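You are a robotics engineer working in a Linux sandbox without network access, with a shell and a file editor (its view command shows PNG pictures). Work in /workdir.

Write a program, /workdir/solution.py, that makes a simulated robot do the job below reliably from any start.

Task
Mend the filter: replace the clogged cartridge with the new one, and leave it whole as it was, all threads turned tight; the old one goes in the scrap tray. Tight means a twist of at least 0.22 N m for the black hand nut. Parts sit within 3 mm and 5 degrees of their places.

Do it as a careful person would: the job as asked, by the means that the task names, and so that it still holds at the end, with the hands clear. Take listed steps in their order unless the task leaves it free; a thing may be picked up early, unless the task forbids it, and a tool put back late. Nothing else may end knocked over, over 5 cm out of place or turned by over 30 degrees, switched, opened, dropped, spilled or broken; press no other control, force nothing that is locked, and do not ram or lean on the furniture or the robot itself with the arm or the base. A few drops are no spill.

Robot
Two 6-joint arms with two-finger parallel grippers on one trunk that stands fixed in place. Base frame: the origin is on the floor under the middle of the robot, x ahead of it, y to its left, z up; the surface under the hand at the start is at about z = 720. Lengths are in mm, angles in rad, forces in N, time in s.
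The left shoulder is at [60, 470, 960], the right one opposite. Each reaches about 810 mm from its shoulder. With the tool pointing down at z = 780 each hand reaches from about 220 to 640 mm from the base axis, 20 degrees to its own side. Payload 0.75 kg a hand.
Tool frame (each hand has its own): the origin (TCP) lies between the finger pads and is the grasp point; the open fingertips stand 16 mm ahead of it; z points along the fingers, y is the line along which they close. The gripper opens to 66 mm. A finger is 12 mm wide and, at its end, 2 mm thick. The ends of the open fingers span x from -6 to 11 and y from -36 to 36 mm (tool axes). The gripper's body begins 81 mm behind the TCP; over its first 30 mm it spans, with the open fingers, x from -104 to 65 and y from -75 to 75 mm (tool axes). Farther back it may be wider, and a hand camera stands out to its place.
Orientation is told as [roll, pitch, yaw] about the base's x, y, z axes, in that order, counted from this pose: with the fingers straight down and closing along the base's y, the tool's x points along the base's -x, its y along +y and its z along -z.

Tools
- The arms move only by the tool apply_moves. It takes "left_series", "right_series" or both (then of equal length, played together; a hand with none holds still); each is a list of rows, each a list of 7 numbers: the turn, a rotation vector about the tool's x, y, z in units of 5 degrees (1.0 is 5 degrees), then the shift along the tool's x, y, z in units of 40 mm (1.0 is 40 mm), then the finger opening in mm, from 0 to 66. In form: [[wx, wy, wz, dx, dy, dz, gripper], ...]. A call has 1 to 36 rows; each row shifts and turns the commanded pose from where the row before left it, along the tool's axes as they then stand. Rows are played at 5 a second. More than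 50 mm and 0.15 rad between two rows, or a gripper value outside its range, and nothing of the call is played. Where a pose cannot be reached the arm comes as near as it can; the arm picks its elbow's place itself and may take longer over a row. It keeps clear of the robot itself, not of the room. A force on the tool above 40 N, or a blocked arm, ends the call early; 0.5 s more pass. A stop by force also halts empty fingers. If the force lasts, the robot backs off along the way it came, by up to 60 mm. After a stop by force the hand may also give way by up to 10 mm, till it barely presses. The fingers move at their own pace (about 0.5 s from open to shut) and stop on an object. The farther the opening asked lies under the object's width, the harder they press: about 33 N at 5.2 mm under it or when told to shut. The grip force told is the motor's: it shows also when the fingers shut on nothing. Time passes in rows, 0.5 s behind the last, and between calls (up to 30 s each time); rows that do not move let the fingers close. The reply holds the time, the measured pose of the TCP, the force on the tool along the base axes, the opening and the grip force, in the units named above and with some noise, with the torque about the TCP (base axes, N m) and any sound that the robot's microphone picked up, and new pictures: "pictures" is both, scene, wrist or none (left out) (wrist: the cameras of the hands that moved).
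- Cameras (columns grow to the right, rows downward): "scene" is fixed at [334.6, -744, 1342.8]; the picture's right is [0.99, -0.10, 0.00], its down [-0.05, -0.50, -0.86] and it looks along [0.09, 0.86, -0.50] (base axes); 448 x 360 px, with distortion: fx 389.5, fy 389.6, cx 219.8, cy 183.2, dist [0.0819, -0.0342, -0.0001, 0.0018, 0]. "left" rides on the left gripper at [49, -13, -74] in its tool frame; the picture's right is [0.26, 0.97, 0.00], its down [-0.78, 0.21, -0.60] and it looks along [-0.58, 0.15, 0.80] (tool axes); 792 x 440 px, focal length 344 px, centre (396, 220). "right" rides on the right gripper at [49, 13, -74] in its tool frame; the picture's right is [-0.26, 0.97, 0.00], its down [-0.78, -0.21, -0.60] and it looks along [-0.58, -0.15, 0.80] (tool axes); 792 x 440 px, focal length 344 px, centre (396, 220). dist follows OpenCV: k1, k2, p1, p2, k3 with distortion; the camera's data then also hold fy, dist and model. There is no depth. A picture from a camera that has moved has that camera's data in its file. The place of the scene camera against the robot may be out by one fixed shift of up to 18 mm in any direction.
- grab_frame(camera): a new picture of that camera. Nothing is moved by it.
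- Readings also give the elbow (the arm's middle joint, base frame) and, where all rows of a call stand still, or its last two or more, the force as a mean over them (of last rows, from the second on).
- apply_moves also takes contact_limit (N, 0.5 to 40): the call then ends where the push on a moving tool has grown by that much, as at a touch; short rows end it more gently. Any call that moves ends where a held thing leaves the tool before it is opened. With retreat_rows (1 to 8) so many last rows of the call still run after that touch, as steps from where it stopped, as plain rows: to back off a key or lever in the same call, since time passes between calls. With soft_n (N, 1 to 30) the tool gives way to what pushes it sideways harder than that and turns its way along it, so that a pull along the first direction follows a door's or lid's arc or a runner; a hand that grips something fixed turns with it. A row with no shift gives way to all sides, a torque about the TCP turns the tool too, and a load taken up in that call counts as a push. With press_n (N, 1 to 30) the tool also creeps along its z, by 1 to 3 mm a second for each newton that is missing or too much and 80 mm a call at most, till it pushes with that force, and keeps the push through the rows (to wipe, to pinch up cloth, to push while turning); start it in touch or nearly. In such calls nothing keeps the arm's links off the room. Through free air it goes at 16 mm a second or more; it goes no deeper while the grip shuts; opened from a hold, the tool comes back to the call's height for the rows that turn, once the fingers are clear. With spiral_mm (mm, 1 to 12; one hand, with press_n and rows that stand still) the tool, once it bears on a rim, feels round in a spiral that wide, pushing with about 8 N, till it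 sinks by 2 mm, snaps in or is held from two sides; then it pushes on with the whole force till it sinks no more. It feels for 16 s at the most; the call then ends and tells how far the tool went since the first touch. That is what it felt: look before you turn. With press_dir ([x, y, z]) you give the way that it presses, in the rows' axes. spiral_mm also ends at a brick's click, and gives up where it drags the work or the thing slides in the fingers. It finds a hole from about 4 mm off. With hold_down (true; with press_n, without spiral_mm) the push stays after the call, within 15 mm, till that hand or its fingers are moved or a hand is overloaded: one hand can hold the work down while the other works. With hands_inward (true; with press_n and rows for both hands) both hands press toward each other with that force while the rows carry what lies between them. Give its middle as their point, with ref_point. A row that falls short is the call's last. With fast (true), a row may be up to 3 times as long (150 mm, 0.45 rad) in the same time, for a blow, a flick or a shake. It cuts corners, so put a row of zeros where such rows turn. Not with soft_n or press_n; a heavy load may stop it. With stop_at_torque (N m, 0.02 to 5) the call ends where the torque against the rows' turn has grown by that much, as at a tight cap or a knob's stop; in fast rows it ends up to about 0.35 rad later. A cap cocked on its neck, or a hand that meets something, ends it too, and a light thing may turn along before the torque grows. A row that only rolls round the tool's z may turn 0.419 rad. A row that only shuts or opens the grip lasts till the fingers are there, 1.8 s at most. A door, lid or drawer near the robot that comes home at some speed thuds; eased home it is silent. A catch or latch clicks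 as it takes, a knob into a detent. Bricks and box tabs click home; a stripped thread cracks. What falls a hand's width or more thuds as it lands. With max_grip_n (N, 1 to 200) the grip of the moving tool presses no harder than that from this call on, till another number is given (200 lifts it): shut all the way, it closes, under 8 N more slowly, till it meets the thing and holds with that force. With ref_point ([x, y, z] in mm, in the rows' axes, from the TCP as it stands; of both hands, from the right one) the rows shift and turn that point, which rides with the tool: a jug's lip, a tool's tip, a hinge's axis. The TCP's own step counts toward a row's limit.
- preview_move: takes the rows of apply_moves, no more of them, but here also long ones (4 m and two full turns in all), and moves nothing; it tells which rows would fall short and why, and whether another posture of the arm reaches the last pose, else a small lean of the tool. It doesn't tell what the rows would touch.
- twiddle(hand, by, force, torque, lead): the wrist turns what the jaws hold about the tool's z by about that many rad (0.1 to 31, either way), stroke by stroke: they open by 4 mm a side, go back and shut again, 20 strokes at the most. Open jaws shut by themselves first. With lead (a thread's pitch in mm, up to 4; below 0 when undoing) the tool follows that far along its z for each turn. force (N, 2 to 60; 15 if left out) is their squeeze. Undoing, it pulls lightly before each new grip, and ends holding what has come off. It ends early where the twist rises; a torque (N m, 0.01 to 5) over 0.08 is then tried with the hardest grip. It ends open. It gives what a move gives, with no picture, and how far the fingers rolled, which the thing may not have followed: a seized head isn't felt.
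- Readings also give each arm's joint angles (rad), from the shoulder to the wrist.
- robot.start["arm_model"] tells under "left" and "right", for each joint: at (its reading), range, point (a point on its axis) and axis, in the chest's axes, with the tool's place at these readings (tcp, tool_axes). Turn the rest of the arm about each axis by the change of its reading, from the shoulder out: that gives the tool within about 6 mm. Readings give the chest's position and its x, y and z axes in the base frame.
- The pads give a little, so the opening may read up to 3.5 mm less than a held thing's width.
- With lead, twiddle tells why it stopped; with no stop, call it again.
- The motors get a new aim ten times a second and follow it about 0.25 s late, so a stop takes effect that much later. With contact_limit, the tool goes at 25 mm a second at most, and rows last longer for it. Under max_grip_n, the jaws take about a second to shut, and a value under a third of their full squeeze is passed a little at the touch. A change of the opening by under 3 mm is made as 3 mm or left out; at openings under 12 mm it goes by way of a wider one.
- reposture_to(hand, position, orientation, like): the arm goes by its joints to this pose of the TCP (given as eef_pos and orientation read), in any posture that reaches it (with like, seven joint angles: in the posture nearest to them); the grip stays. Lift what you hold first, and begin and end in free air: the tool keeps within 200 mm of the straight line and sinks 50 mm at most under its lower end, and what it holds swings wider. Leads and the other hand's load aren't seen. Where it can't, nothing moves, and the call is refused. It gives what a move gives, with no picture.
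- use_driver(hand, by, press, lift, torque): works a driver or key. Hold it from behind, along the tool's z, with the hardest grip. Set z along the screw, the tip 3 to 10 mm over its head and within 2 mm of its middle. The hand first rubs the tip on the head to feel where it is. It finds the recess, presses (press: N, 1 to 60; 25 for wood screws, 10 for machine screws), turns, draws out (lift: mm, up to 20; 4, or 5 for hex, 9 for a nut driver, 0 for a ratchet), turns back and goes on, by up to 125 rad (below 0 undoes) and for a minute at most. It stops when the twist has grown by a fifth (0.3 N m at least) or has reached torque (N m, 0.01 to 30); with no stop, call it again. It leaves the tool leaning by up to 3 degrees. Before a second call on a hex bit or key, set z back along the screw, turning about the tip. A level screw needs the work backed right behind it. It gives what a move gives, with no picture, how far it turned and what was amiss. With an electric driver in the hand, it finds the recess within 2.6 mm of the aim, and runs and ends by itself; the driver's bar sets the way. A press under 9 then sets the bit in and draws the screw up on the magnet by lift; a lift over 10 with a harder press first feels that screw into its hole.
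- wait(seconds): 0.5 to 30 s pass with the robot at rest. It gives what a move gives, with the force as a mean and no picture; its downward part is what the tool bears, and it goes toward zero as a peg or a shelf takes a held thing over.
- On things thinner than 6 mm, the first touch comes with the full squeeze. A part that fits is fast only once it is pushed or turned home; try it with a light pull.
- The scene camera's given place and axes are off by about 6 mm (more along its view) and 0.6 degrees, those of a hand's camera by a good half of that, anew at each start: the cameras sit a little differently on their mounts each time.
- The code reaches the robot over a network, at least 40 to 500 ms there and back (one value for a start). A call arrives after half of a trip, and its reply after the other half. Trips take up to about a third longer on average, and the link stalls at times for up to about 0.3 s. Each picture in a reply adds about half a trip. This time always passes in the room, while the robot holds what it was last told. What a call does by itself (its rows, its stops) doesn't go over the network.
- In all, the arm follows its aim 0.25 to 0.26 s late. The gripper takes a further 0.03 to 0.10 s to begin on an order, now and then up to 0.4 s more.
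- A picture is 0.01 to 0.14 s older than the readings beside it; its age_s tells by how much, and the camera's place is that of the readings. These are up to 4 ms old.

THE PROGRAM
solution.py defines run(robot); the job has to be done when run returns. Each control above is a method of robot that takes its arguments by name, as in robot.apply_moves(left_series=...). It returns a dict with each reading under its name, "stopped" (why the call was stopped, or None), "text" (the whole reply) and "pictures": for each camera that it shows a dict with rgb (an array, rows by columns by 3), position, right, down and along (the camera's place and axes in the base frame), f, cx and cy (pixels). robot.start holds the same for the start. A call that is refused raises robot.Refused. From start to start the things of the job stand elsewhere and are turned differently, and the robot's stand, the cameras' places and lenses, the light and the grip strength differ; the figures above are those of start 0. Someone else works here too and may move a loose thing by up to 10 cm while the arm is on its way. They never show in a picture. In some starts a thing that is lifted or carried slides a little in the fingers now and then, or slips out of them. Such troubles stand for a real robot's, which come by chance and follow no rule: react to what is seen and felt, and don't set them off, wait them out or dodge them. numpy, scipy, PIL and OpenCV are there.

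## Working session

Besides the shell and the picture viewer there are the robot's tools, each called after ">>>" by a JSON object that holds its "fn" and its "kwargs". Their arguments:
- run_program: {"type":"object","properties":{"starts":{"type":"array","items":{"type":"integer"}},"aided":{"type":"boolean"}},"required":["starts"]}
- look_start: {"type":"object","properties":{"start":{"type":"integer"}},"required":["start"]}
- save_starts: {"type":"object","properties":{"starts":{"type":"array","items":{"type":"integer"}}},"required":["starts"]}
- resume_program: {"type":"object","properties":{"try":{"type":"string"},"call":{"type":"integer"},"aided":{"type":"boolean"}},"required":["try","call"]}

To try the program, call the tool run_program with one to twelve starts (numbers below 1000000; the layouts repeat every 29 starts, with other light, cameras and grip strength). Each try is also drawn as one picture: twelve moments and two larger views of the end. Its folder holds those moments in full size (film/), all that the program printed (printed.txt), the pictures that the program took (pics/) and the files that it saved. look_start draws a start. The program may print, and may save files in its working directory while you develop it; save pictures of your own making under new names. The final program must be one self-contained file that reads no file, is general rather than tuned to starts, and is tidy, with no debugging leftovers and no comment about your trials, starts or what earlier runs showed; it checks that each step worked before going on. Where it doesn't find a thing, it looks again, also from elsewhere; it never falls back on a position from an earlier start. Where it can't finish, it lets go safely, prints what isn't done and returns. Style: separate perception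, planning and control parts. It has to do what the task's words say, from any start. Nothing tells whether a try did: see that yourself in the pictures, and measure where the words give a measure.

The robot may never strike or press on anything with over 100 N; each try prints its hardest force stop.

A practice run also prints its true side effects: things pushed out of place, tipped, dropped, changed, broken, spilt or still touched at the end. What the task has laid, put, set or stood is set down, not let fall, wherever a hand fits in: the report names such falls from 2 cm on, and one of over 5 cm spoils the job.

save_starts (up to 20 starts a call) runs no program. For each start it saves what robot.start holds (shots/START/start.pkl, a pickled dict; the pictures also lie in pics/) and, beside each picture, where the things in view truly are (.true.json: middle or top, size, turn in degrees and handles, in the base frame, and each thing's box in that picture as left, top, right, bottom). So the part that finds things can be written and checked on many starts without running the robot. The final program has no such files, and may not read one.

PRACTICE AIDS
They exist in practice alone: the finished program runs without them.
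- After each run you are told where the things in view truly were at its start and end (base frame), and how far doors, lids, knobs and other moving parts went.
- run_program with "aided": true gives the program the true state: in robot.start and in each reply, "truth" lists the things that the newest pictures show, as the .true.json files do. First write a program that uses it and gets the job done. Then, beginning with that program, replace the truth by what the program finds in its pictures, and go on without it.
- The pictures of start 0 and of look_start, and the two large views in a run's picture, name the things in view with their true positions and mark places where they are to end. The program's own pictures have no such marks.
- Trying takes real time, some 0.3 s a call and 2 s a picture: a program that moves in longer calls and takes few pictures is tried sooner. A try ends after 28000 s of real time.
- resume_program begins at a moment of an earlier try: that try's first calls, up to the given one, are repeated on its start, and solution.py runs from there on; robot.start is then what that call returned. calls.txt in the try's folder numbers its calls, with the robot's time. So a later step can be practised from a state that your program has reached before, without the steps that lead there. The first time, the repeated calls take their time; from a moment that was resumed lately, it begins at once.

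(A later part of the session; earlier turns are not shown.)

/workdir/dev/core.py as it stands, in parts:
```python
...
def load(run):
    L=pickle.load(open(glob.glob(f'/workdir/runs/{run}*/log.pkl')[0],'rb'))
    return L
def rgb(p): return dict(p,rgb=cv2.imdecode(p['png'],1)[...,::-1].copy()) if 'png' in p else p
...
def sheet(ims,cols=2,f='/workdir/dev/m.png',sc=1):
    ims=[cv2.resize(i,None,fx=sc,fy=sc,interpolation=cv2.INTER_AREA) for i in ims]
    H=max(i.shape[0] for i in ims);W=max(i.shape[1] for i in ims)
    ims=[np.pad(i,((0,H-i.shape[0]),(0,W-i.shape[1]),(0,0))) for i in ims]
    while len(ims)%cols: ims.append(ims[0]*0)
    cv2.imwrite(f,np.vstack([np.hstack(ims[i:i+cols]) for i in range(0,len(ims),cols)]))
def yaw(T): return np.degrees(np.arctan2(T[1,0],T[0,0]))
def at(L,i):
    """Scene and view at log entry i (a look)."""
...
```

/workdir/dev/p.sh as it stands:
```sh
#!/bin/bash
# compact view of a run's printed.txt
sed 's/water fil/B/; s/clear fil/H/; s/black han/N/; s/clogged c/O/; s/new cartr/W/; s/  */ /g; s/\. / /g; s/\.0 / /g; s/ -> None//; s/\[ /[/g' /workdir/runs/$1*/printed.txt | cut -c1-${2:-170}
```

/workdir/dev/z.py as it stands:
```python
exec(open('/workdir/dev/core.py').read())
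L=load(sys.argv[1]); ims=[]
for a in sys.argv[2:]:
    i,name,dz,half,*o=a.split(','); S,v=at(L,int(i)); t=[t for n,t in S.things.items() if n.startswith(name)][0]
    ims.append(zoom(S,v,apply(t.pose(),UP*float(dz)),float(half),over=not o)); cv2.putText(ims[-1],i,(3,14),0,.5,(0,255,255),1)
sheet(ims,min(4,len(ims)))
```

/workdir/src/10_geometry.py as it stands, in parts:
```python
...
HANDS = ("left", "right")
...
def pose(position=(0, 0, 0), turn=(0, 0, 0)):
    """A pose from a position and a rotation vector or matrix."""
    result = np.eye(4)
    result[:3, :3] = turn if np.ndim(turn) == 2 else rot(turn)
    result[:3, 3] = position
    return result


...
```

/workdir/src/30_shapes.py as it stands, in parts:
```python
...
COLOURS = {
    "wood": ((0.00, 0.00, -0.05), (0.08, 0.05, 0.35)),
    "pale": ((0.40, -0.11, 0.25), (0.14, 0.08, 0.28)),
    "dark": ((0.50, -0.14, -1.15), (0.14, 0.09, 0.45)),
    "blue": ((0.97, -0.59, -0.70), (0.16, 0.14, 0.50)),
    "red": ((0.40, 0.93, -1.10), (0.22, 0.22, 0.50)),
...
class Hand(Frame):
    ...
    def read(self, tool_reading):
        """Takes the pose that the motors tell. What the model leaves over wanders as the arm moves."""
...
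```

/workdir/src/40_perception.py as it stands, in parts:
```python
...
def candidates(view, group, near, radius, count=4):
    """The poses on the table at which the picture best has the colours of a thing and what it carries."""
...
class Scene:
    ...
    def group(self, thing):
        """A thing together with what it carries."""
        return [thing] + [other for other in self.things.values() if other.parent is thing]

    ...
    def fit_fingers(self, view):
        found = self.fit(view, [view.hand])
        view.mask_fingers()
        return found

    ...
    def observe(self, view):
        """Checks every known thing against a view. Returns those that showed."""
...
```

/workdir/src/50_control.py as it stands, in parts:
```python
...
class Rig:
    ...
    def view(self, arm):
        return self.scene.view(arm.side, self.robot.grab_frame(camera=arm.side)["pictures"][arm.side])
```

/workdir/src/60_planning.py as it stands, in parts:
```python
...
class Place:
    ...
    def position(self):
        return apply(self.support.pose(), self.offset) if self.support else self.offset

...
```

```bash
cd /workdir && dev/p.sh 023_start73 150 | grep "^#[0-9]* [lr] " | head -60
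```

```text
#2 l tray 104 0.90 1.5 | tray NO 101 0.26 1.7 | tray 105 0.89 1.5 | tray 101 0.90 3 | new NO 72 0.22 0.4
#4 r new 85 0.85 0.7 | new NO 35 0.19 0.2 | new NO 36 0.22 0.3 | new NO 37 0.36 0.4
#8 r new 97 0.86 1.8 | tray 75 0.66 1.5 | tray NO 75 0.67 1.3 | base 159 0.60 1.4 | base 165 0.64 1.3 | base NO 156 0.57 1.0
#11 r base 226 0.56 3 | base NO 226 0.56 1.2 | tray 63 0.84 1.2
#13 r base 258 0.47 3.3 | base NO 248 0.52 1.8 | tray 44 1.00 0.4
#15 r base 262 0.51 2.3 | base NO 266 0.51 1.5 | tray 74 0.93 0.4
#18 l base 221 0.65 2.1 | base NO 223 0.64 1.9 | tray 117 0.72 2.7
#20 l base 301 0.56 1.8 | base NO 297 0.55 1.6 | new 30 0.83 0.6 | tray 90 0.77 0.5
#22 l base 295 0.45 3.1 | base NO 304 0.55 1.8 | new 81 0.74 1.1 | tray 107 0.97 1.4
#24 l base 320 0.56 1.4 | base NO 313 0.54 1.3 | tray 147 0.82 0.5
#27 l base 274 0.56 1.4 | base NO 290 0.55 2.3 | tray 111 0.76 1.1
#29 l base 368 0.54 2.1 | base NO 377 0.53 2.4 | tray 86 0.74 1.9
#44 l base NO 244 0.13 1.1 | base NO 279 0.52 2.2 | base 263 0.77 1.3 | tray 110 0.76 1.1
#46 l base 382 0.72 2.3 | tray 93 0.85 1.4
#58 l base 362 0.73 1.9 | tray 156 0.84 0.8
#61 l base 364 0.71 0.8 | tray 154 0.87 0.8
#63 l base 440 0.64 1.8 | base NO 442 0.64 1.8 | tray 172 0.88 1.1
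#70 r base NO 159 0.23 2 | base NO 155 0.31 1 | base NO 165 0.56 1.3 | base NO 157 0.49 2.1 | base NO 156 0.43 0.9 | base NO 154 0.40 1.4 | tray 49 0.
#73 l base 373 0.58 2.4 | base NO 370 0.58 2.2
#84 l base 400 0.69 1.8 | base NO 407 0.68 1.8 | new 59 0.85 1 | tray 59 0.93 2.0
#89 l base 365 0.58 1.7 | base NO 361 0.58 1.5
#98 l base 380 0.62 2.1 | base NO 378 0.60 1.8
#103 l base 374 0.64 1.7 | base NO 378 0.62 1.5
#109 l base 399 0.68 1.7 | base NO 403 0.67 1.7
#114 l base 400 0.66 1.5 | base NO 401 0.64 1.6
#119 l base 410 0.66 1.4 | base NO 407 0.65 1.3
#124 l base 386 0.62 1.4 | base NO 386 0.61 1.3
#128 r base 173 0.42 1.5 | base NO 173 0.45 2.1 | tray 48 0.81 0.4 [nut [-1.9 1.4 160 ] lean 0.2]
#130 r base 174 0.42 0.8 | base NO 174 0.45 1.9 | tray 49 0.82 0.2 [nut [-2.2 1.4 172.1] lean 0.3]
#132 l base 246 0.56 1.6 | base NO 250 0.57 1.3 | nut 95 0.80 1 | tray 91 0.90 1.7 [nut [-2 2.8 167.9] lean 0.3]
#136 l nut 96 0.78 0.9 | tray 55 1.00 0.7 [nut [-93.7 178.1 167.9] lean 0.4]
#138 l nut 104 0.73 0.4 | tray 69 0.91 0.5 [nut [-92.5 177 45 ] lean 0.3]
#146 l base NO 73 0.13 0.2 | base NO 64 0.46 1.7 | nut 122 0.70 1 | nut NO 122 0.70 0.9 | tray 83 0.75 0.5
#149 l base 266 0.72 1.1 | tray 165 0.94 0.8
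#151 l base 336 0.64 0.6 | base NO 333 0.65 0.8 | tray 134 0.62 1.5 | tray NO 134 0.64 0.4
#156 r base NO 124 0.22 1.4 | base NO 125 0.29 2.2 | base NO 120 0.28 1.4 | base NO 124 0.29 1.2 | base 181 0.75 0.9 | base NO 102 0.25 0.4 | nut 30 0
#159 r base 243 0.65 1.3 | base NO 244 0.66 1.2 | nut 30 0.89 0.3 | tray 48 0.83 0.6 [hous [23.6 31.5 33.4] lean 0.2]
#161 r base 246 0.61 1 | base NO 246 0.61 1 | nut 32 0.88 0.3 | tray 48 0.78 0.4 [hous [24.7 30.5 45.8] lean 0.4]
#163 l base 34 0.48 1.8 | base NO 34 0.46 0.3 | hous 208 0.51 2.1 | hous NO 234 0.53 1 | tray 126 0.95 0.7 [hous [24.2 30.6 166.9] lean 1.2]
#166 l base NO 172 0.33 1 | base NO 176 0.53 4 | hous 223 0.53 0.8 | hous NO 231 0.46 0.7 [hous [-64.5 282.8 166.7] lean 0.2]
#168 l base 28 0.60 0.4 | base NO 5 1.00 2.4 | hous 223 0.56 0.3 | hous NO 236 0.52 0.8 | nut 65 0.80 0.6 [hous [-66 285.1 44.6] lean 0.2]
#176 l base 37 0.61 0.3 | base NO 63 0.41 0.3 | hous 224 0.93 1.9 | nut 57 0.82 0.5 | tray 98 0.89 2.3
#179 l base NO 236 0.27 1.3 | base NO 233 0.26 0.5 | base NO 282 0.52 1.1 | base 248 0.78 2.2 | base NO 174 0.13 0.6 | base NO 267 0.10 0.5 | tray 136
#182 l base 217 0.84 2.7 | tray 125 0.90 0.3
#184 l base 353 0.80 1.7 | tray 138 0.70 0.7
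#190 r base 211 0.89 1.7 | nut 40 0.88 1.1 | tray 44 0.77 0.4
#193 r base 142 0.99 0.7 | nut 38 0.83 0.7 | old 60 0.66 2 | old NO 61 0.65 0.8 | tray 48 0.81 0.2 [old [-1.5 -0.6 39.5] lean 0.2]
#195 r base 141 0.98 0.3 | nut 37 0.85 0.7 | old 61 0.70 0.8 | old NO 60 0.69 0.4 | tray 53 0.83 0.2 [old [-0.8 0.4 51.4] lean 0.4]
#197 l base 61 0.96 1.2 | old 259 0.82 1.4 | tray 99 0.90 0.2 [old [1.7 -1.4 165 ] lean 1.1]
#200 l old 258 0.74 1.2 | tray 80 0.79 0.8 [old [118.7 148.2 160.4] lean 0.7]
#202 l old 258 0.78 0.6 | tray 76 1.00 1.1 [old [120.7 148.4 49.2] lean 0.1]
#211 l tray 268 0.93 1.5
#215 r new 175 0.82 2.8
#217 r new 243 0.83 2.2
#224 r new 297 0.79 2.6 [new [73.8 -406.9 36.6] lean 0.7]
#227 r new 297 0.81 0.7 | tray 34 0.93 1.5 [new [-89.6 -254.1 167.1] lean 0.2]
#229 r base 21 0.90 1.1 | new 297 0.81 0.3 | tray 55 1.00 0.8 [new [-89.1 -254.8 43.6] lean 0.0]
#237 r base 75 0.95 1.2 | new 241 0.85 1.1 | tray 87 0.94 0.6
#241 l new 125 0.89 2.2
#243 l new 185 0.76 1.2
```

```bash
cd /workdir && export OMP_NUM_THREADS=1 && python3 dev/z.py 023_start73 8,base,60,140 11,base,60,140 18,base,60,140 24,base,60,140 44,base,60,140 70,base,60,140 156,base,60,140 179,base,60,140 2>&1 | tail -3
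```

```text
(no output)
```

View /workdir/dev/m.png

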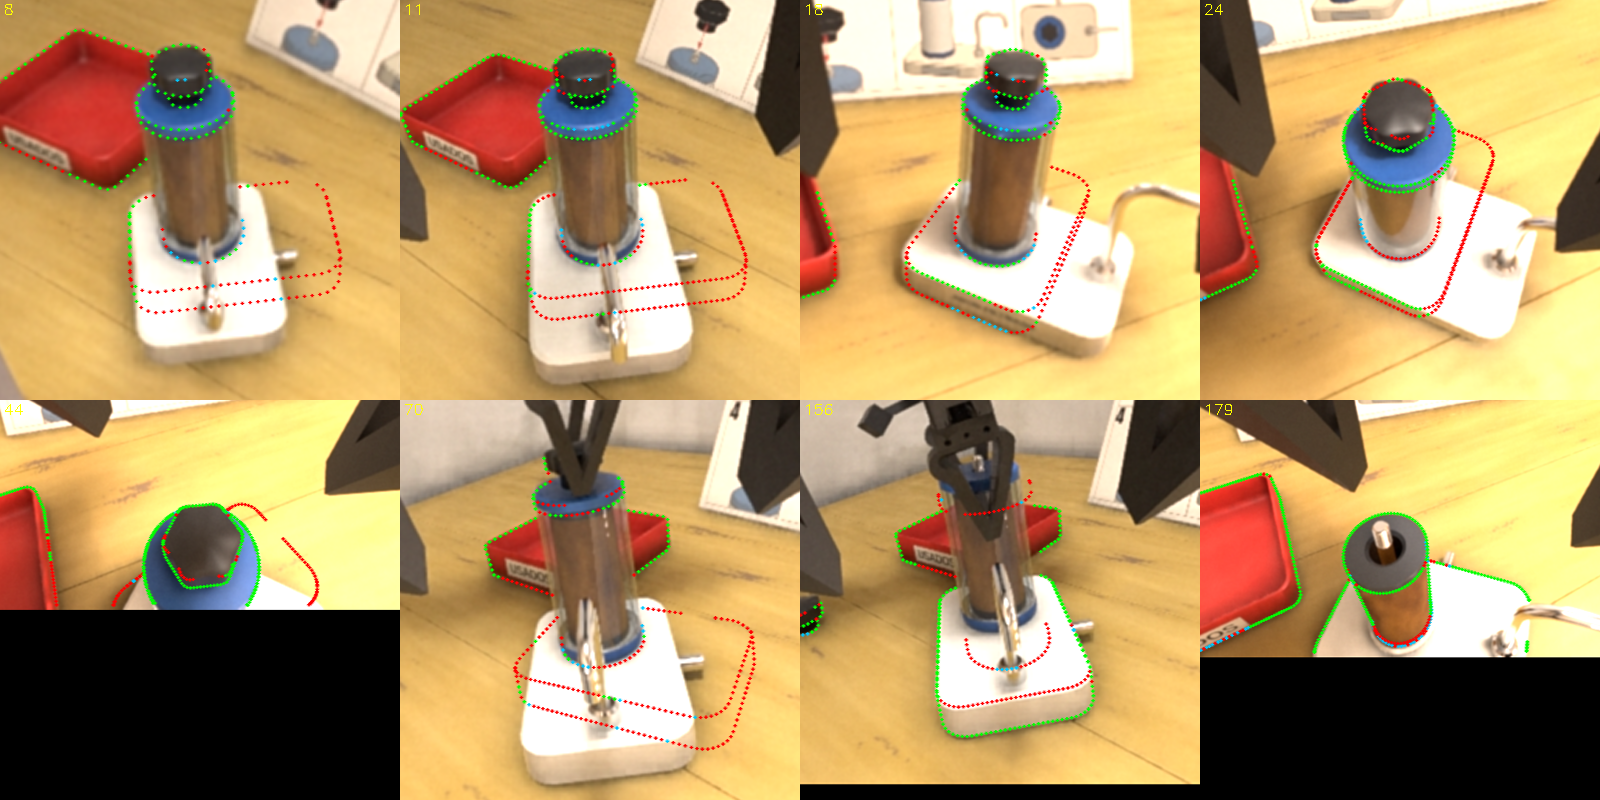

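```bash
cd /workdir && export OMP_NUM_THREADS=1 && cat > dev/y1.py <<'E'
exec(open('/workdir/dev/core.py').read())
L=load('023_start73')
def before(L,i):
    j=i-1
    while not [n for n in L[j][2].get('notes',[]) if 'state' in n]: j-=1
    S,_=at(L,j); (c,p),=L[i][2]['pictures'].items()
    for h in HANDS: S.hands[h].gap=L[i][2].get(h+'_finger_gap',S.hands[h].gap)
    return S,S.view(c,rgb(p))
ims=[]
for i in (8,156):
    S,v=before(L,i); B=S.things['base']
    if i==8: S.fit_fingers(v); S.observe(v)
    g=S.group(B)
    for m in g: m.known=True
    t=time.time(); C=candidates(v,g,(500,-50),520,8); print(i,time.time()-t,[(c[:2,3].tolist(),round(yaw(c))) for c in C])
    col=np.array([[80,160,200],[255,255,255],[40,40,40],[255,0,0],[0,0,255],[30,70,110]])
    ims+= [v.image[::-1,::-1,::-1].astype(np.uint8), sum(v.maps[k][...,None]*c for k,c in zip(COLOURS,col)).astype(np.uint8)[::-1,::-1]]
    print(v.wood)
sheet(ims,2)
E
python3 dev/y1.py 2>&1 | tail
```

```text
8 1.1558823585510254 [([512.0, 102.0], 105), ([526.0, 123.0], -45), ([540.0, 102.0], 120)]
[-0.5  0.2  4.9]
156 0.9960277080535889 [([477.0, 123.0], 90), ([491.0, 144.0], -165), ([477.0, 165.0], -30), ([456.0, 137.0], 90), ([820.0, -52.0], 180), ([834.0, 88.0], -165), ([512.0, 130.0], -165), ([806.0, 95.0], 165)]
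[-0.6  0.2  4.8]
```

View /workdir/dev/m.png

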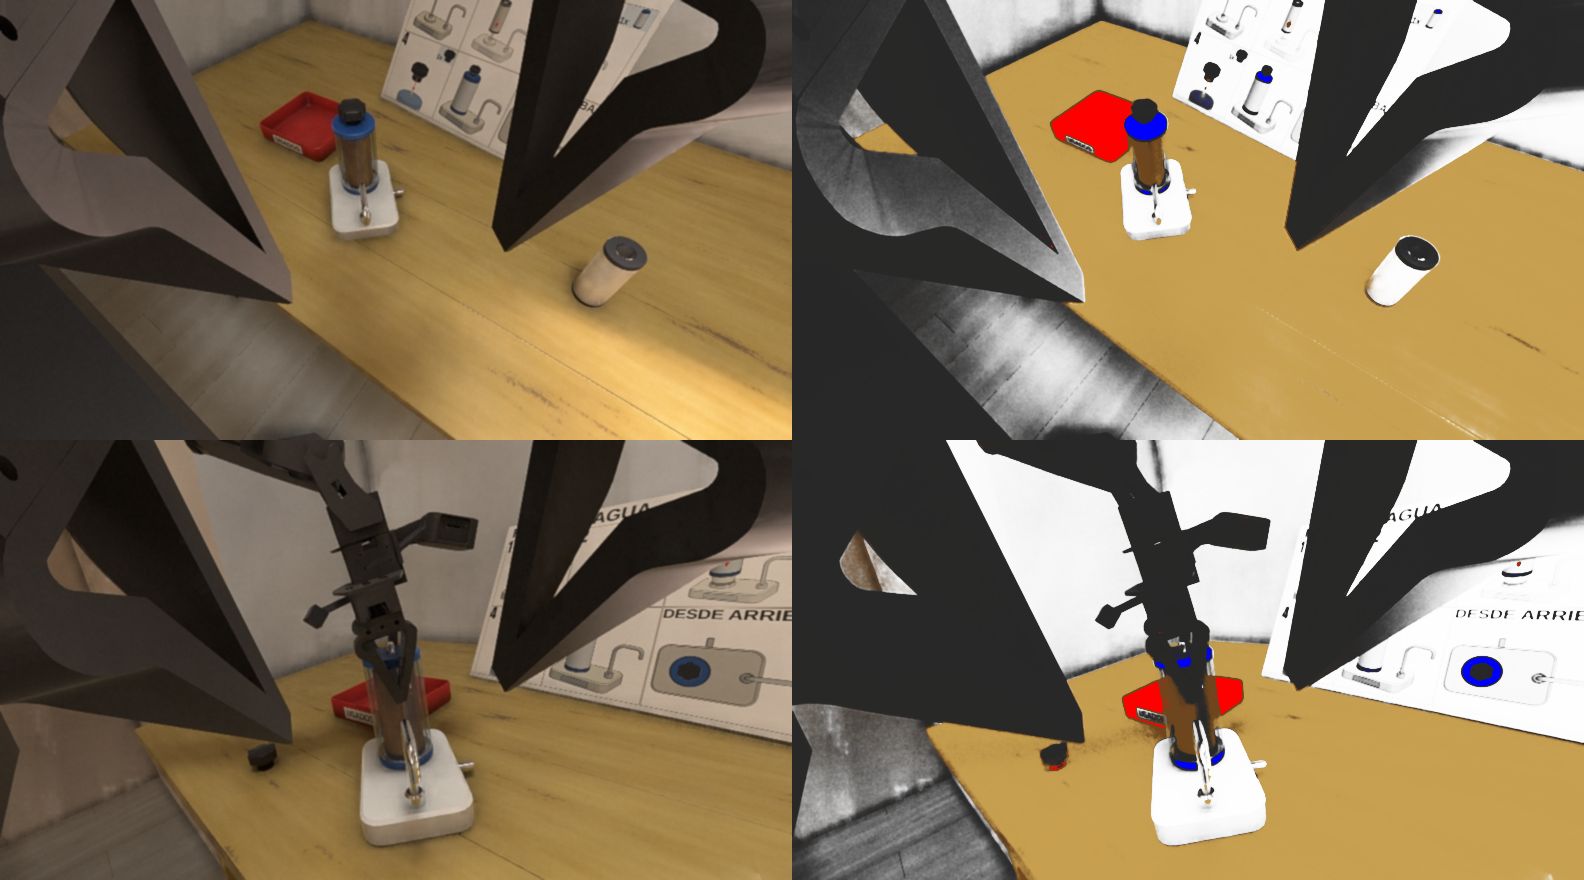

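```bash
cd /workdir && export OMP_NUM_THREADS=1 && cat > dev/y2.py <<'E'
exec(open('/workdir/dev/core.py').read())
# mean Fz in free moves by held width; also lifts' shortfall
for run in sorted(glob.glob('/workdir/runs/0[12]*/log.pkl'))[-12:]:
    L=pickle.load(open(run,'rb')); out={}
    for i,(nm,kw,d) in enumerate(L):
        if nm!='apply_moves' or 'left_eef_pos' not in d: continue
        h=[k for k in kw if k.endswith('_series')][0][:-7]; g=d[h+'_finger_gap']; z=d[h+'_eef_pos'][2]
        if z>900 and (g<45 or 56<g<60 or g>64): out.setdefault((h[0],int(round(g/4)*4)),[]).append(d[h+'_ft_force'][2])
    print(run.split('/')[3],{k:(round(float(np.median(v)),1),len(v)) for k,v in sorted(out.items())})
E
python3 dev/y2.py 2>&1 | tail -14; python3 dev/tr.py 023_start73 436 452 | cut -c1-150; python3 dev/tr.py 022_start44 0 40 | cut -c1-150; dev/p.sh 023_start83 150 | sed -n '/^#112/,/^#120/p;/^#315/,/^#326/p'; python3 - <<'E'
exec(open('/workdir/dev/core.py').read())
L=load('023_start83')
for i in range(112,335):
    if [n for n in L[i][2].get('notes',[]) if 'state' in n]:
        S,v=at(L,i); p=S.things['nut'].position()
        if i in(116,) or i>300: print(i,p,round(yaw(S.things['nut'].pose())))
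E
```

```text
016_start25 {('r', 0): (0.0, 4), ('r', 64): (-0.5, 107)}
017_start25 {('l', 64): (0.4, 15), ('r', 36): (-0.7, 5), ('r', 44): (-5.7, 3), ('r', 60): (-0.2, 3), ('r', 64): (-2.3, 7)}
018_start25 {('l', 64): (-0.2, 6), ('r', 36): (-3.0, 8), ('r', 44): (-2.2, 16), ('r', 60): (-1.9, 20), ('r', 64): (-1.0, 3)}
019_start44 {('l', 36): (-1.1, 10), ('l', 44): (-1.9, 10), ('l', 56): (-2.6, 13), ('l', 64): (0.9, 4), ('l', 68): (0.2, 13), ('r', 44): (-2.8, 1), ('r', 68): (-1.3, 25)}
019_start54 {('l', 44): (-2.5, 2), ('l', 64): (-1.4, 35), ('r', 36): (-1.5, 9), ('r', 44): (-4.0, 7), ('r', 56): (-2.7, 2), ('r', 60): (-3.8, 9), ('r', 64): (-0.7, 43)}
019_start55 {('l', 44): (4.4, 1), ('l', 64): (-0.2, 16), ('r', 36): (-0.6, 7), ('r', 44): (-1.2, 10), ('r', 60): (-1.4, 10), ('r', 64): (-1.1, 16)}
020_start55 {}
021_start44 {('l', 64): (1.1, 16), ('l', 68): (-1.3, 12), ('r', 68): (-1.1, 21)}
021_start51 {('l', 64): (-1.5, 41), ('r', 64): (0.0, 68)}
022_start44 {('l', 68): (0.4, 10), ('r', 68): (-2.9, 3)}
023_start73 {('l', 36): (-1.1, 9), ('l', 44): (-2.4, 11), ('l', 60): (-0.1, 10), ('l', 64): (-0.1, 6), ('l', 68): (-2.2, 20), ('r', 44): (1.2, 1), ('r', 68): (-0.6, 21)}
023_start83 {('l', 44): (-2.5, 2), ('l', 64): (-2.1, 20), ('r', 36): (-1.0, 8), ('r', 44): (-1.7, 5), ('r', 56): (-1.6, 2), ('r', 60): (-1.2, 8), ('r', 64): (-1.1, 23)}
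436 l n6 roll -0.00 g66 pos [487.3 146.8 918.9] F [3 -3 0.] Tz -0.02 q5 0.01 gap 65.8 
437 look l est [493.8 146.4] y-131 nh 0.0
438 l n6 roll -0.00 g66 pos [489.9 144.9 896.3] F [-3 2 -0.] Tz 0.01 q5 0.02 gap 65.8 
439 l n4 roll -0.00 g66 pos [491.6 143.8 889.8] F [-7 5 1.] Tz 0.02 q5 0.02 gap 65.8 
440 l n4 roll -0.00 g66 pos [492.6 143 889.8] F [-6 5 -2.] Tz 0.00 q5 0.02 gap 65.8 
441 l n4 roll -0.00 g66 pos [491.8 143.5 889.6] F [-12 8 -2.] Tz -0.02 q5 0.02 gap 65.8 
442 l n4 roll 0.00 g66 pos [491.9 142.3 886.8] F [-1 1 -1.] Tz 0.03 q5 0.02 gap 65.8 
443 l n2 roll 0.00 g0 pos [492.9 144.1 886.4] F [-1 1 0.] Tz 0.03 q5 0.02 gap 35.8 
444 l n8 roll -0.00 g0 pos [491.7 144.8 896 ] F [1 -0 -17.] Tz 0.05 q5 0.02 gap 35.8 
445 l n16 roll 0.00 g0 pos [531.2 109.2 899.5] F [-25 19 -11.] Tz 0.00 q5 0.03 gap 35.8 
446 l n6 roll -0.00 g0 pos [532.2 107.8 888.3] F [18 -13 -6.] Tz -0.03 q5 0.03 gap 35.8 
447 l n4 roll 0.00 g0 pos [532.3 108 886.5] F [-1 2 -0.] Tz -0.03 q5 0.03 gap 35.8 
448 l n6 roll 0.00 g0 pos [532.4 108 886.5] F [4 -3 1.] Tz -0.05 q5 0.03 gap 35.8 
449 l n1 roll 0.00 g0 pos [532.4 108 886.5] F [-6 6 -2.] Tz 0.01 q5 0.03 gap 35.8 
450 l n2 roll 0.00 g66 pos [532.2 107.5 886.5] F [-2 2 -1.] Tz 0.01 q5 0.03 gap 65.8 
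451 l n6 roll 0.00 g66 pos [527.3 109.8 918.4] F [20 -15 2.] Tz 0.03 q5 0.03 gap 65.8 
0 start
1 reposture_to
2 l n6 roll 0.00 g66 pos [519.8 116.1 985.9] F [9 -7 4.] Tz -0.09 q5 0.01 gap 66.1 
3 look l rod [531.9 105.6 720 ] y-136 t0 N [531 105 877.] y-136 t0 H [531 105 805.] y-136 t0 est [532.6 105.8] y-136 nh -0.1
4 l n6 roll -0.01 g66 pos [528.6 110.5 921.1] F [13 -9 3.] Tz -0.03 q5 0.01 gap 66.1 
5 look l rod [531.9 105.6 720 ] y-136 t0 N [531 105 877.] y-136 t0 H [531 105 805.] y-136 t0 est [532.7 105.8] y-136 nh -0.1
6 l n4 roll 0.00 g66 pos [527.7 110.9 921.8] F [-5 4 0.] Tz -0.01 q5 0.01 gap 66.1 
7 l n4 roll 0.00 g66 pos [528.7 110.5 921.2] F [3 -2 1.] Tz 0.00 q5 0.01 gap 66.1 
8 l n4 roll -0.00 g66 pos [527.7 111.2 917.1] F [4 -2 1.] Tz -0.06 q5 0.01 gap 66.1 
9 l n6 roll -0.00 g66 pos [531.6 107.9 896.9] F [3 -3 2.] Tz 0.03 q5 0.01 gap 66.1 
10 l n4 roll -0.00 g66 pos [531.5 107.9 888.8] F [3 -2 0.] Tz -0.01 q5 0.01 gap 66.1 
11 r n16 roll -0.24 g66 pos [350.5 -65.7 920.3] F [-3 -4 -3.] Tz 0.07 q5 0.22 gap 66.1 
12 look r rod [531.9 105.6 720 ] y-136 t0 N [531 105 877.] y-136 t0 H [531 105 805.] y-136 t0 est [532.8 105.9] y-136 nh -0.1
13 l n2 roll 0.00 g0 pos [531.4 108 889 ] F [-16 12 -0.] Tz 0.04 q5 0.02 gap 35.3 
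14 l n5 roll -0.00 g0 pos [529.7 109.6 889.4] F [-5 4 -2.] Tz 0.01 q5 0.02 gap 35.3 
15 look r rod [529.9 107.6 720 ] y-136 t0 N [530 107 877.] y-136 t0 H [529 107 805.] y-136 t0
16 l n6 roll 0.00 g0 pos [530.3 109.7 893.2] F [9 -7 -5.] Tz 0.02 q5 0.01 gap 35.3 
17 look r rod [529.9 107.6 724 ] y-136 t0 N [530 107 881.] y-136 t0 H [530 107 809.] y-136 t0
18 l n7 roll 0.00 g0 pos [529.3 109.7 897.5] F [5 -4 -6.] Tz -0.02 q5 0.01 gap 35.3 
19 look r rod [528.9 107.6 729 ] y-136 t0 N [529 107 886.] y-136 t0 H [529 108 814.] y-136 t0
20 l n8 roll -0.00 g0 pos [511 125.8 891 ] F [9 -7 -11.] Tz 0.04 q5 0.02 gap 35.3 
21 look r rod [512.9 120.6 723 ] y-136 t3 N [509 124 879.] y-136 t3 H [512 121 807.] y-136 t3
22 l n9 roll -0.00 g0 pos [493.3 140.5 893.6] F [16 -11 -6.] Tz 0.12 q5 0.02 gap 35.3 
23 look r rod [502.5 129.1 727 ] y-137 t10 N [493 138 882.] y-137 t10 H [501 129 811.] y-137 t10
24 l n4 roll -0.00 g0 pos [495.9 138.6 892.7] F [7 -4 3.] Tz -0.01 q5 0.02 gap 35.0 
25 l n6 roll -0.01 g0 pos [496.4 137.8 892.5] F [6 -5 0.] Tz -0.07 q5 0.02 gap 35.0 
26 look r rod [504.5 127.1 726 ] y-137 t8 N [496 135 881.] y-137 t8 H [503 128 810.] y-137 t8
27 l n1 roll -0.00 g0 pos [496.4 137.8 892.5] F [3 -1 -1.] Tz -0.02 q5 0.03 gap 35.0 
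28 l n2 roll 0.00 g66 pos [496.5 137.8 892.5] F [-2 1 -1.] Tz 0.03 q5 0.03 gap 66.1 
29 l n6 roll -0.00 g66 pos [490 142.9 925.6] F [-1 1 -3.] Tz 0.03 q5 0.03 gap 66.1 
30 look l rod [510.9 120.6 720 ] y-136 t0 N [511 120 877.] y-137 t0 H [511 120 805.] y-136 t0 est [512.6 120.3] y-136 nh -0.1
31 reposture_to
32 r n16 roll 0.23 g66 pos [266.2 -322.1 1058.7] F [-2 -3 -2.] Tz -0.01 q5 0.01 gap 66.1 
33 reposture_to
34 l n6 roll 0.03 g66 pos [497.7 130.6 985.4] F [-16 12 -6.] Tz 0.00 q5 0.01 gap 66.1 
35 look l rod [510.9 120.6 720 ] y-136 t0 N [511 120 877.] y-137 t0 H [511 120 805.] y-136 t0 est [512.7 120.3] y-136 nh -0.1
36 l n6 roll -0.00 g66 pos [508.2 128 918.9] F [-2 1 -2.] Tz -0.03 q5 0.01 gap 66.1 
37 look l rod [510.9 120.6 720 ] y-136 t0 N [511 120 877.] y-137 t0 H [511 120 805.] y-136 t0 est [512.7 120.2] y-136 nh -0.1
38 l n4 roll 0.00 g66 pos [508 125 919.2] F [-2 1 -0.] Tz 0.00 q5 0.01 gap 66.1 
39 l n6 roll -0.00 g66 pos [510.3 123.2 894.4] F [-0 0 -0.] Tz -0.01 q5 0.02 gap 66.1 
#112 press 8.00 -> 0.11720226814782109 [482.8 -328.6 740.5] Fz -5 Tz 0.06 gap 35.6 q5 -0.047 
#112 lower -> True [482.8 -328.6 740.5] Fz -5 Tz 0.06 gap 35.6 q5 -0.047 
#112 t204 > let_go right nut
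#114 fingers 66.00 -> 65.5 [482.4 -328 740.8] Fz -2.5 Tz 0.07 gap 65.5 q5 -0.049 
#116 r nut 133 0.73 0.1
#116 t208 > take housing
#116 t208 > approach right housing 
#119 r base 242 0.90 1.2 | new 97 0.93 0.4 | tray 116 0.80 0.9
#121 r base 325 0.86 1.7 | new 86 0.97 0.2 | tray 125 0.83 0.4
 < approach True
#128 l base 167 0.66 0.4 | base NO 166 0.66 0.5 | new 79 0.71 0.6 | tray 164 0.87 1.0
#129 fingers 0.00 -> 57.8 [398.4 -79 837.9] Fz 0 Tz 0.02 gap 57.8 q5 -0.003 
#129 t229 > lift right housing
#131 l base 128 0.67 0.4 | base NO 128 0.68 0.3 | hous 36 0.66 0.9 | hous NO 33 0.61 0.4 | new 79 0.69 0.4 | new NO 79 0.68 0.1 | tray 165 0.85 0.9 [h
#133 l base 138 0.68 0.3 | base NO 138 0.67 0.3 | hous 34 0.64 0.3 | hous NO 35 0.50 0.3 | new 79 0.69 0.6 | new NO 78 0.69 0.1 | tray 165 0.88 0.8 [h
#135 r base 29 0.93 0.6 | hous 182 0.68 1.6 | hous NO 179 0.68 0.5 [hous [-0.3 -0.8 167.5] lean 0.6]
 < lift True
#135 t238 > park right housing 
#135 t238 > carry right housing 
#138 r hous 170 0.63 1.6 | hous NO 169 0.16 2.1 | nut 42 0.95 0.7 [hous [10.7 -391.7 166.6] lean 0.4]
#138 t248 > set_down right housing 
#140 r hous NO 177 0.36 1.6 | hous NO 216 0.36 1.4 | nut 73 0.69 0.3 | nut NO 61 0.24 0.8 [hous [9.5 -390.8 45 ] lean 0.4]
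#144 press 8.00 -> 0.012399061748510576 [413.1 -469.5 811.3] Fz -3.3 Tz 0.03 gap 57.8 q5 0.106 
#144 lower -> True [413.1 -469.5 811.3] Fz -3.3 Tz 0.03 gap 57.8 q5 0.106 
#144 t258 > let_go right housing
#146 fingers 66.00 -> 65.9 [412.6 -469.5 811.3] Fz 0.9 Tz 0.07 gap 65.9 q5 0.108 
#148 r hous 239 0.85 0.6 | nut 77 0.72 0.2
#148 t263 > take old cartridge 
#148 t263 > approach left old cartridge 
#152 l base 158 0.97 0.8 | nut 39 0.74 0.9 | new 163 0.81 0.6
#154 l base 232 0.94 0.7 | new 173 0.78 0.7
 < approach True
#162 r base 175 0.78 0.4 | nut 69 0.65 0.7 | nut NO 68 0.58 0.2 | new 64 0.88 0.2
#163 fingers 0.00 -> 43 [398.6 -79.2 830.3] Fz -0.2 Tz 0.04 gap 43 q5 -0.086 
#163 t290 > lift left old cartridge
#165 r base 97 0.83 0.3 | nut 69 0.63 0.3 | nut NO 69 0.63 0.2 | old 76 0.83 1.7 | new 64 0.88 0.2 | tray 28 0.75 0.2 [old [-0.4 1.4 35.2] lean 0.4]
 < lift False
Trouble: the old cartridge does not come off
#166 t294 > recover 
#168 fingers 66.00 -> 65.9 [397.9 -78.5 830 ] Fz -1.2 Tz 0 gap 65.9 q5 -0.087 
#171 fingers 66.00 -> 65.9 [214 -243.3 936.8] Fz -1.2 Tz 0.02 gap 65.9 q5 0.470 
#171 t301 > take old cartridge 
#171 t301 > approach left old cartridge 
#175 l base 163 0.97 1 | nut 38 0.74 0.8 | new 163 0.82 0.6
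#177 l base 230 0.95 0.7 | new 174 0.80 0.6
 < approach True
#182 r base 185 0.80 0.9 | nut 69 0.61 0.4 | nut NO 70 0.62 0.1 | new 65 0.87 0.4
#183 fingers 0.00 -> 43 [397.5 -78.6 831.9] Fz 0.9 Tz 0.05 gap 43 q5 -0.106 
#183 t319 > lift left old cartridge
#185 r base 97 0.75 0.6 | nut 68 0.62 0.2 | nut NO 70 0.52 0.2 | old 78 0.84 1.2 | new 64 0.87 0.4 | tray 29 0.72 0.2 [old [-0.2 1.1 36 ] lean 0.3]
 < lift False
Trouble: the old cartridge does not come off
#186 t324 > recover 
#188 fingers 66.00 -> 65.9 [397.2 -77.8 833.5] Fz -1.1 Tz 0.01 gap 65.9 q5 -0.124 
#191 fingers 66.00 -> 65.9 [214.5 -244.5 935 ] Fz -1.1 Tz -0.03 gap 65.9 q5 0.456 
#191 t330 > take old cartridge 
#191 t330 > approach left old cartridge 
#195 l base 160 0.98 0.5 | nut 39 0.77 0.8 | new 163 0.83 0.6
#197 l base 219 0.95 0.8 | new 181 0.80 0.9
 < approach True
#201 r base 196 0.77 1 | nut 69 0.62 0.2 | nut NO 69 0.60 0.1 | new 63 0.79 0.3
#202 fingers 0.00 -> 43.1 [397.4 -78.3 831.1] Fz -0.3 Tz -0.06 gap 43.1 q5 -0.102 
#202 t347 > lift left old cartridge
#204 r base 98 0.89 0.6 | nut 69 0.63 0.2 | nut NO 69 0.60 0.1 | old 79 0.84 1.1 | new 63 0.79 0.3 | tray 29 0.68 0.3 | tray 29 0.82 0.2 [old [-0.4 1 
#206 r base 102 0.86 0.4 | nut 69 0.62 0.2 | nut NO 58 0.31 1.5 | old 80 0.78 1.2 | new 63 0.81 0.4 | tray 34 0.76 0.2 [old [0.4 -1.1 50.6] lean 0.3]
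#208 l hous 22 0.72 0.2 | nut 22 0.74 0.9 | old 217 0.77 2.1 | new 100 0.94 0.6 [old [0.7 -0.9 157.6] lean 0.2]
 < lift True
#208 t356 > carry left old cartridge 
#213 l old 218 0.77 0.7 [old [168.4 218.7 168.4] lean 0.1]
#215 r base 24 0.92 0.6 | old 62 0.88 1.4 | new 105 0.90 0.6 | tray 106 0.84 0.6 [old [168.6 218.4 169.6] lean 0.3]
#215 t369 > set_down left old cartridge 
#217 l old 218 0.76 0.4 | new 38 1.00 0.6 | tray 37 0.92 1.3 [old [167.5 212.6 50.6] lean 0.1]
#222 press 8.00 -> 0.09909903214429505 [564.4 136.1 800.3] Fz -2.3 Tz -0.02 gap 43 q5 0.001 
#222 lower -> True [564.4 136.1 800.3] Fz -2.3 Tz -0.02 gap 43 q5 0.001 
#222 t381 > let_go left old cartridge
#224 fingers 66.00 -> 65.9 [564.6 136 800.7] Fz -1.3 Tz -0.02 gap 65.9 q5 0.001 
#226 l new 54 0.77 0.4 | tray 255 0.91 1.5
#226 t385 > take Widge 
#226 t385 > approach right Widge 
#231 r new 131 0.93 1.3 | tray 100 0.76 0.6
#233 r new 209 0.90 0.9 | tray 80 0.90 1.2
 < approach True
#236 fingers 0.00 -> 43.3 [521.9 -50.9 797.3] Fz 0.7 Tz 0.01 gap 43.3 q5 -0.004 
#236 t403 > lift right Widge
#238 r new 226 0.90 1 | tray 31 0.84 0.9 [new [122.7 25.1 37.7] lean 0.1]
 < lift True
#238 t404 > carry right Widge 
#240 r new 225 0.90 0.2 [new [-1.5 -0.5 163.2] lean 0.4]
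#242 l base 156 0.68 0.3 | base NO 155 0.67 0.5 | hous 30 0.75 0.2 | new 86 0.75 0.9 | tray 182 0.93 1 [new [-1.6 -1 163.9] lean 0.5]
#242 t413 > mount right Widge 
#242 t413 > line_up right Widge 130.00 
#244 r new 226 0.90 0.2 [new [-0.2 0.4 164.5] lean 0.1]
#245 l base 155 0.66 0.4 | base NO 154 0.66 0.3 | hous 30 0.75 0.2 | new 86 0.76 0.6 | tray 180 0.92 0.6 [new [-0.2 0.1 164.6] lean 0.1]
#248 lower 9.00 -> False [397.4 -77.5 937.3] Fz -2.4 Tz 0.04 gap 43.3 q5 0.061 
#248 t421 > line_up right Widge 26.00 
#250 r base 48 0.99 0.5 | new 227 0.74 0.3 | tray 64 0.99 1 [new [0.9 -1 61.3] lean 0.2]
#251 l base 145 0.68 0.4 | base NO 144 0.67 0.3 | hous 22 0.73 0.2 | new 75 0.72 0.5 | tray 180 0.90 0.2 [new [0.9 -1.1 61.4] lean 0.2]
#262 press 8.00 -> 2.924767738091873 [397.2 -78 832.4] Fz -5 Tz -0.04 gap 43.3 q5 0.068 
#262 lower 4.50 -> True [397.2 -78 832.4] Fz -5 Tz -0.04 gap 43.3 q5 0.068 
#262 t441 > height_over right Widge 
#263 r base 58 0.99 0.3 | new 213 0.69 0.6 | new NO 211 0.70 0.2 | tray 89 0.88 0.7 [new [-0 -0.7 34.7] lean 0.1]
#264 l base 144 0.67 0.4 | base NO 143 0.68 0.3 | new 72 0.50 0.6 | new NO 74 0.54 0.5 | tray 180 0.90 0.4 [new [0.1 -0.7 34.6] lean 0.1]
 < height_over 0.5995401447623863
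#264 t441 > let_go right Widge
#266 fingers 66.00 -> 65.9 [397.6 -77.2 833.2] Fz -1.7 Tz 0.04 gap 65.9 q5 0.062 
#268 r base 249 0.82 1.2 | tray 154 0.90 1.2
#268 t447 > take housing 
#268 t447 > approach right housing 
#272 r hous 194 0.88 0.3 | nut 69 0.87 0.2
#274 r hous 261 0.85 0.5 | nut 51 0.66 0.4 | nut NO 38 0.53 1.0
 < approach True
#279 fingers 0.00 -> 58.2 [414.5 -469.2 812.4] Fz 0.3 Tz 0.02 gap 58.2 q5 0.011 
#279 t467 > lift right housing
#281 r hous 215 0.47 0.5 | hous NO 211 0.29 0.4 | nut 65 0.70 0.3 | nut NO 50 0.22 0.7 [hous [18.6 -391.3 44.4] lean 0.5]
 < lift True
#281 t469 > carry right housing 
#284 r base 27 1.00 0.7 | hous 190 0.67 0.6 | hous NO 185 0.66 0.7 [hous [-2.6 1.6 170.2] lean 0.1]
#287 l base 229 0.67 0.4 | base NO 227 0.68 0.5 | hous 36 0.73 1 | tray 210 0.80 0.4 [hous [-2.6 1 170.7] lean 0.0]
#287 t482 > mount right housing 
#287 t482 > line_up right housing 134.00 
#289 r base 30 1.00 0.2 | hous 190 0.68 1 | hous NO 183 0.66 0.7 [hous [-1.6 1 162.7] lean 0.3]
#290 l base 224 0.69 0.5 | base NO 223 0.68 0.3 | hous 39 0.72 0.8 | tray 209 0.82 0.4 [hous [-1.6 0.8 162.9] lean 0.3]
#296 lower 9.00 -> False [397.1 -77.5 928.8] Fz 1.2 Tz 0.02 gap 58.1 q5 -0.003 
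#296 t495 > line_up right housing 24.00 
#298 r base 67 1.00 0.4 | hous 197 0.67 0.9 | hous NO 196 0.66 0.4 | tray 86 0.99 0.9 [hous [-0.8 -1.4 50.4] lean 0.3]
#299 l base 146 0.67 0.2 | base NO 145 0.66 0.3 | hous 36 0.57 0.3 | hous NO 36 0.66 0.4 | tray 206 0.84 0.4 [hous [-0.8 -1.4 50.4] lean 0.3]
#309 press 8.00 -> 0.6016099960110068 [398 -76.9 839 ] Fz -1.2 Tz 0.02 gap 58.1 q5 -0.010 
#309 lower 4.50 -> True [398 -76.9 839 ] Fz -1.2 Tz 0.02 gap 58.1 q5 -0.010 
#309 t514 > height_over right housing 
#310 r base 75 0.99 0.4 | hous 187 0.60 0.5 | hous NO 198 0.53 0.3 | tray 119 0.93 0.6 [hous [0.7 0 27 ] lean 0.2]
#311 l base 127 0.66 0.3 | base NO 127 0.67 0.2 | hous 34 0.69 0.3 | hous NO 19 0.73 0.2 | tray 204 0.83 0.3 [hous [0.8 -0 27 ] lean 0.2]
 < height_over 0.9671639555512002
#311 t514 > let_go right housing
#313 fingers 66.00 -> 65.9 [398.1 -76.7 839.3] Fz -1.8 Tz 0.03 gap 65.9 q5 -0.013 
#315 r base 292 0.87 1.2 | tray 181 0.90 1.1
#315 r base 292 0.87 1.2 | tray 181 0.90 1.1
#315 t520 > start_thread 
#315 t520 > start_thread 
#315 t520 > take nut 
#315 t520 > take nut 
#315 t520 > approach right nut 
#315 t520 > approach right nut 
#319 r nut 102 0.91 0.8
#319 r nut 102 0.91 0.8
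#321 r nut NO 101 0.00 0 | nut NO 101 0.00 0 | nut 113 0.62 0.7 | nut NO 130 0.15 0.3
#321 r nut NO 101 0.00 0 | nut NO 101 0.00 0 | nut 113 0.62 0.7 | nut NO 130 0.15 0.3
 < approach False
 < approach False
#321 t532 > approach right nut 
#321 t532 > approach right nut 
#324 r nut 100 0.81 1.5
#324 r nut 100 0.81 1.5
#326 r nut 137 0.73 0.2
#326 r nut 137 0.73 0.2
 < approach True
#332 fingers 0.00 -> 35.3 [488.9 -392.8 743 ] Fz -0.7 Tz -0.04 gap 35.3 q5 -0.002 
#332 t547 > lift right nut
#334 r nut 105 0.56 1.1 | nut NO 106 0.47 1.4 [nut [91.5 -314.6 45 ] lean 0.5]
 < lift True
#334 t549 > carry right nut 
#336 r base 272 0.81 0.5 | nut 97 0.86 0.9 | tray 135 0.98 0.8 [nut [-2.4 0.7 168.2] lean 0.1]
#339 l base 53 0.73 0.1 | tray 108 0.89 0.7 [nut [-2.9 0.6 168.2] lean 0.1]
#340 t563 > mount right nut 
#340 t563 > line_up right nut 10.00 
#342 r base 271 0.84 1.3 | nut 98 0.75 0.6 [nut [-0.3 -0.1 160.9] lean 0.4]
#343 l base 47 0.70 0.4 | tray 105 0.90 0.4 [nut [-0.3 -0 160.9] lean 0.4]
#347 press 8.00 -> -0.08572286002106466 [396.3 -78.8 895.3] Fz -5.2 Tz 0.01 gap 35.1 q5 -2.613 
#347 lower 4.50 -> True [396.3 -78.8 895.3] Fz -5.2 Tz 0.01 gap 35.1 q5 -2.613 
#347 t572 > height_over right nut 
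#348 r base 285 0.85 0.9 | nut 97 0.66 0.5 | nut NO 101 0.59 4 [nut [0.4 -0.3 152.2] lean 0.2]
#349 l base 45 0.67 0.2 | base NO 46 0.67 0.1 | tray 104 0.89 0.4 [nut [0.4 -0.3 152.2] lean 0.2]
 < height_over 1.0223879495783876
#349 t572 > do_up right
#349 t572 > run_down right
#351 twist 0.06 [397.8 -79.4 894.1] Fz 4.7 Tz 0.03 gap 35.1 q5 2.579 
#353 fingers 52.00 -> 52.1 [397.8 -79.5 894 ] Fz -2.4 Tz -0.03 gap 52.1 q5 2.580 
#355 r base 431 0.81 1.6
#358 fingers 0.00 -> 34.9 [397.2 -78.3 892.8] Fz 0.7 Tz 0.02 gap 34.9 q5 -2.602 
#360 twist 0.06 [397.3 -77.7 891.7] Fz 5.2 Tz 0.05 gap 34.9 q5 2.584 
#362 fingers 52.00 -> 51.8 [397.3 -77.7 891.7] Fz -0.9 Tz -0.01 gap 51.8 q5 2.587 
#364 r base 457 0.81 2.4
#365 fingers 0.00 -> 34.9 [397.7 -77.8 891.8] Fz 0.5 Tz 0 gap 34.9 q5 -2.600 
#367 twist 0.01 [397.2 -77.5 890.5] Fz 8.8 Tz 0.03 gap 34.9 q5 2.594 
#369 fingers 52.00 -> 51.8 [397.2 -77.5 890.6] Fz -1.3 Tz -0.02 gap 51.8 q5 2.595 
#371 r base 458 0.81 1.6
#373 fingers 0.00 -> 34.9 [397.9 -77.8 891 ] Fz -0.4 Tz 0.03 gap 34.9 q5 -2.595 
#375 twist -0.00 [397 -77.3 889.8] Fz 6.3 Tz 0.01 gap 34.9 q5 2.595 
#377 fingers 52.00 -> 51.9 [397.1 -77.2 889.9] Fz -1.8 Tz -0.01 gap 51.9 q5 2.596 
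#379 r base 463 0.80 1.8
#381 fingers 0.00 -> 35.1 [397.8 -77.6 889.7] Fz 0 Tz -0.01 gap 35.1 q5 -2.600 
#383 twist 0.08 [397.1 -77.3 888.7] Fz 6.9 Tz 0.1 gap 35.1 q5 2.591 
#385 fingers 52.00 -> 52.1 [397.3 -77.3 888.6] Fz -1.2 Tz -0.02 gap 52.1 q5 2.593 
#387 r base 462 0.80 1.8
#388 fingers 0.00 -> 35.3 [397.8 -78 889.8] Fz 1.5 Tz -0.01 gap 35.3 q5 -2.602 
#390 twist 0.06 [397.4 -77.7 888.5] Fz 8.1 Tz 0.07 gap 35.1 q5 2.594 
#392 fingers 52.00 -> 52.2 [397.4 -77.6 888.5] Fz -1.5 Tz -0.04 gap 52.2 q5 2.596 
#394 r base 454 0.79 1.6
#396 fingers 0.00 -> 35.6 [397.8 -77.7 888.8] Fz -0.2 Tz 0.01 gap 35.6 q5 -2.596 
#398 twist 0.03 [397.2 -76.6 887.5] Fz 4.2 Tz 0.01 gap 35.6 q5 2.588 
#400 fingers 52.00 -> 52.5 [396.7 -77.1 887.6] Fz -2.6 Tz -0.01 gap 52.5 q5 2.589 
#402 r base 470 0.81 1.7
#404 fingers 0.00 -> 35.6 [397.7 -77.1 888.6] Fz -0.2 Tz 0 gap 35.6 q5 -2.604 
#408 fingers 52.00 -> 51.7 [395.9 -75.5 888 ] Fz 2 Tz 0.02 gap 51.7 q5 -0.832 
#411 r base 459 0.80 4.0
#415 fingers 0.00 -> 34.9 [396.5 -75.3 885.1] Fz 0 Tz 0.02 gap 34.9 q5 -2.591 
 < run_down True
#415 t693 > tighten right
#417 twist 0.35 [396.6 -75 884.9] Fz 13.2 Tz 0.34 gap 34.9 q5 -2.533 
#418 twist 0.51 [396.5 -74.8 884.9] Fz 13.2 Tz 0.51 gap 34.9 q5 -2.441 
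 < tighten True
 < do_up True
#419 t698 > let_go right nut
#421 fingers 66.00 -> 65.8 [396 -75.1 885 ] Fz -2.3 Tz -0.03 gap 65.8 q5 -2.437 
#423 r base 424 0.84 2.1
The filter is mended.
settles [22 14 4 5 1] calls 426 t 711.3
left friction [2.7 12.6 5.1 1.1 4.6 1.8] bias [-0.2 -2 1.2 0.8 -0.4 -1.4]
right friction [3.1 13.3 7.2 2 4 2.6] bias [0.4 0.8 -2.7 -0.1 3.3 -1.2]
116 [ 482.2 -328.9  720. ] 108
310 [ 481.6 -328.8  720. ] 107
311 [ 481.6 -328.8  720. ] 107
315 [ 481.6 -328.8  720. ] 107
319 [ 481.6 -328.8  720. ] 107
321 [ 488.6 -393.5  720. ] -11
324 [ 488.7 -394.   720. ] -11
326 [ 488.6 -394.   720. ] -11
334 [ 488.5 -392.8  765. ] -11
```

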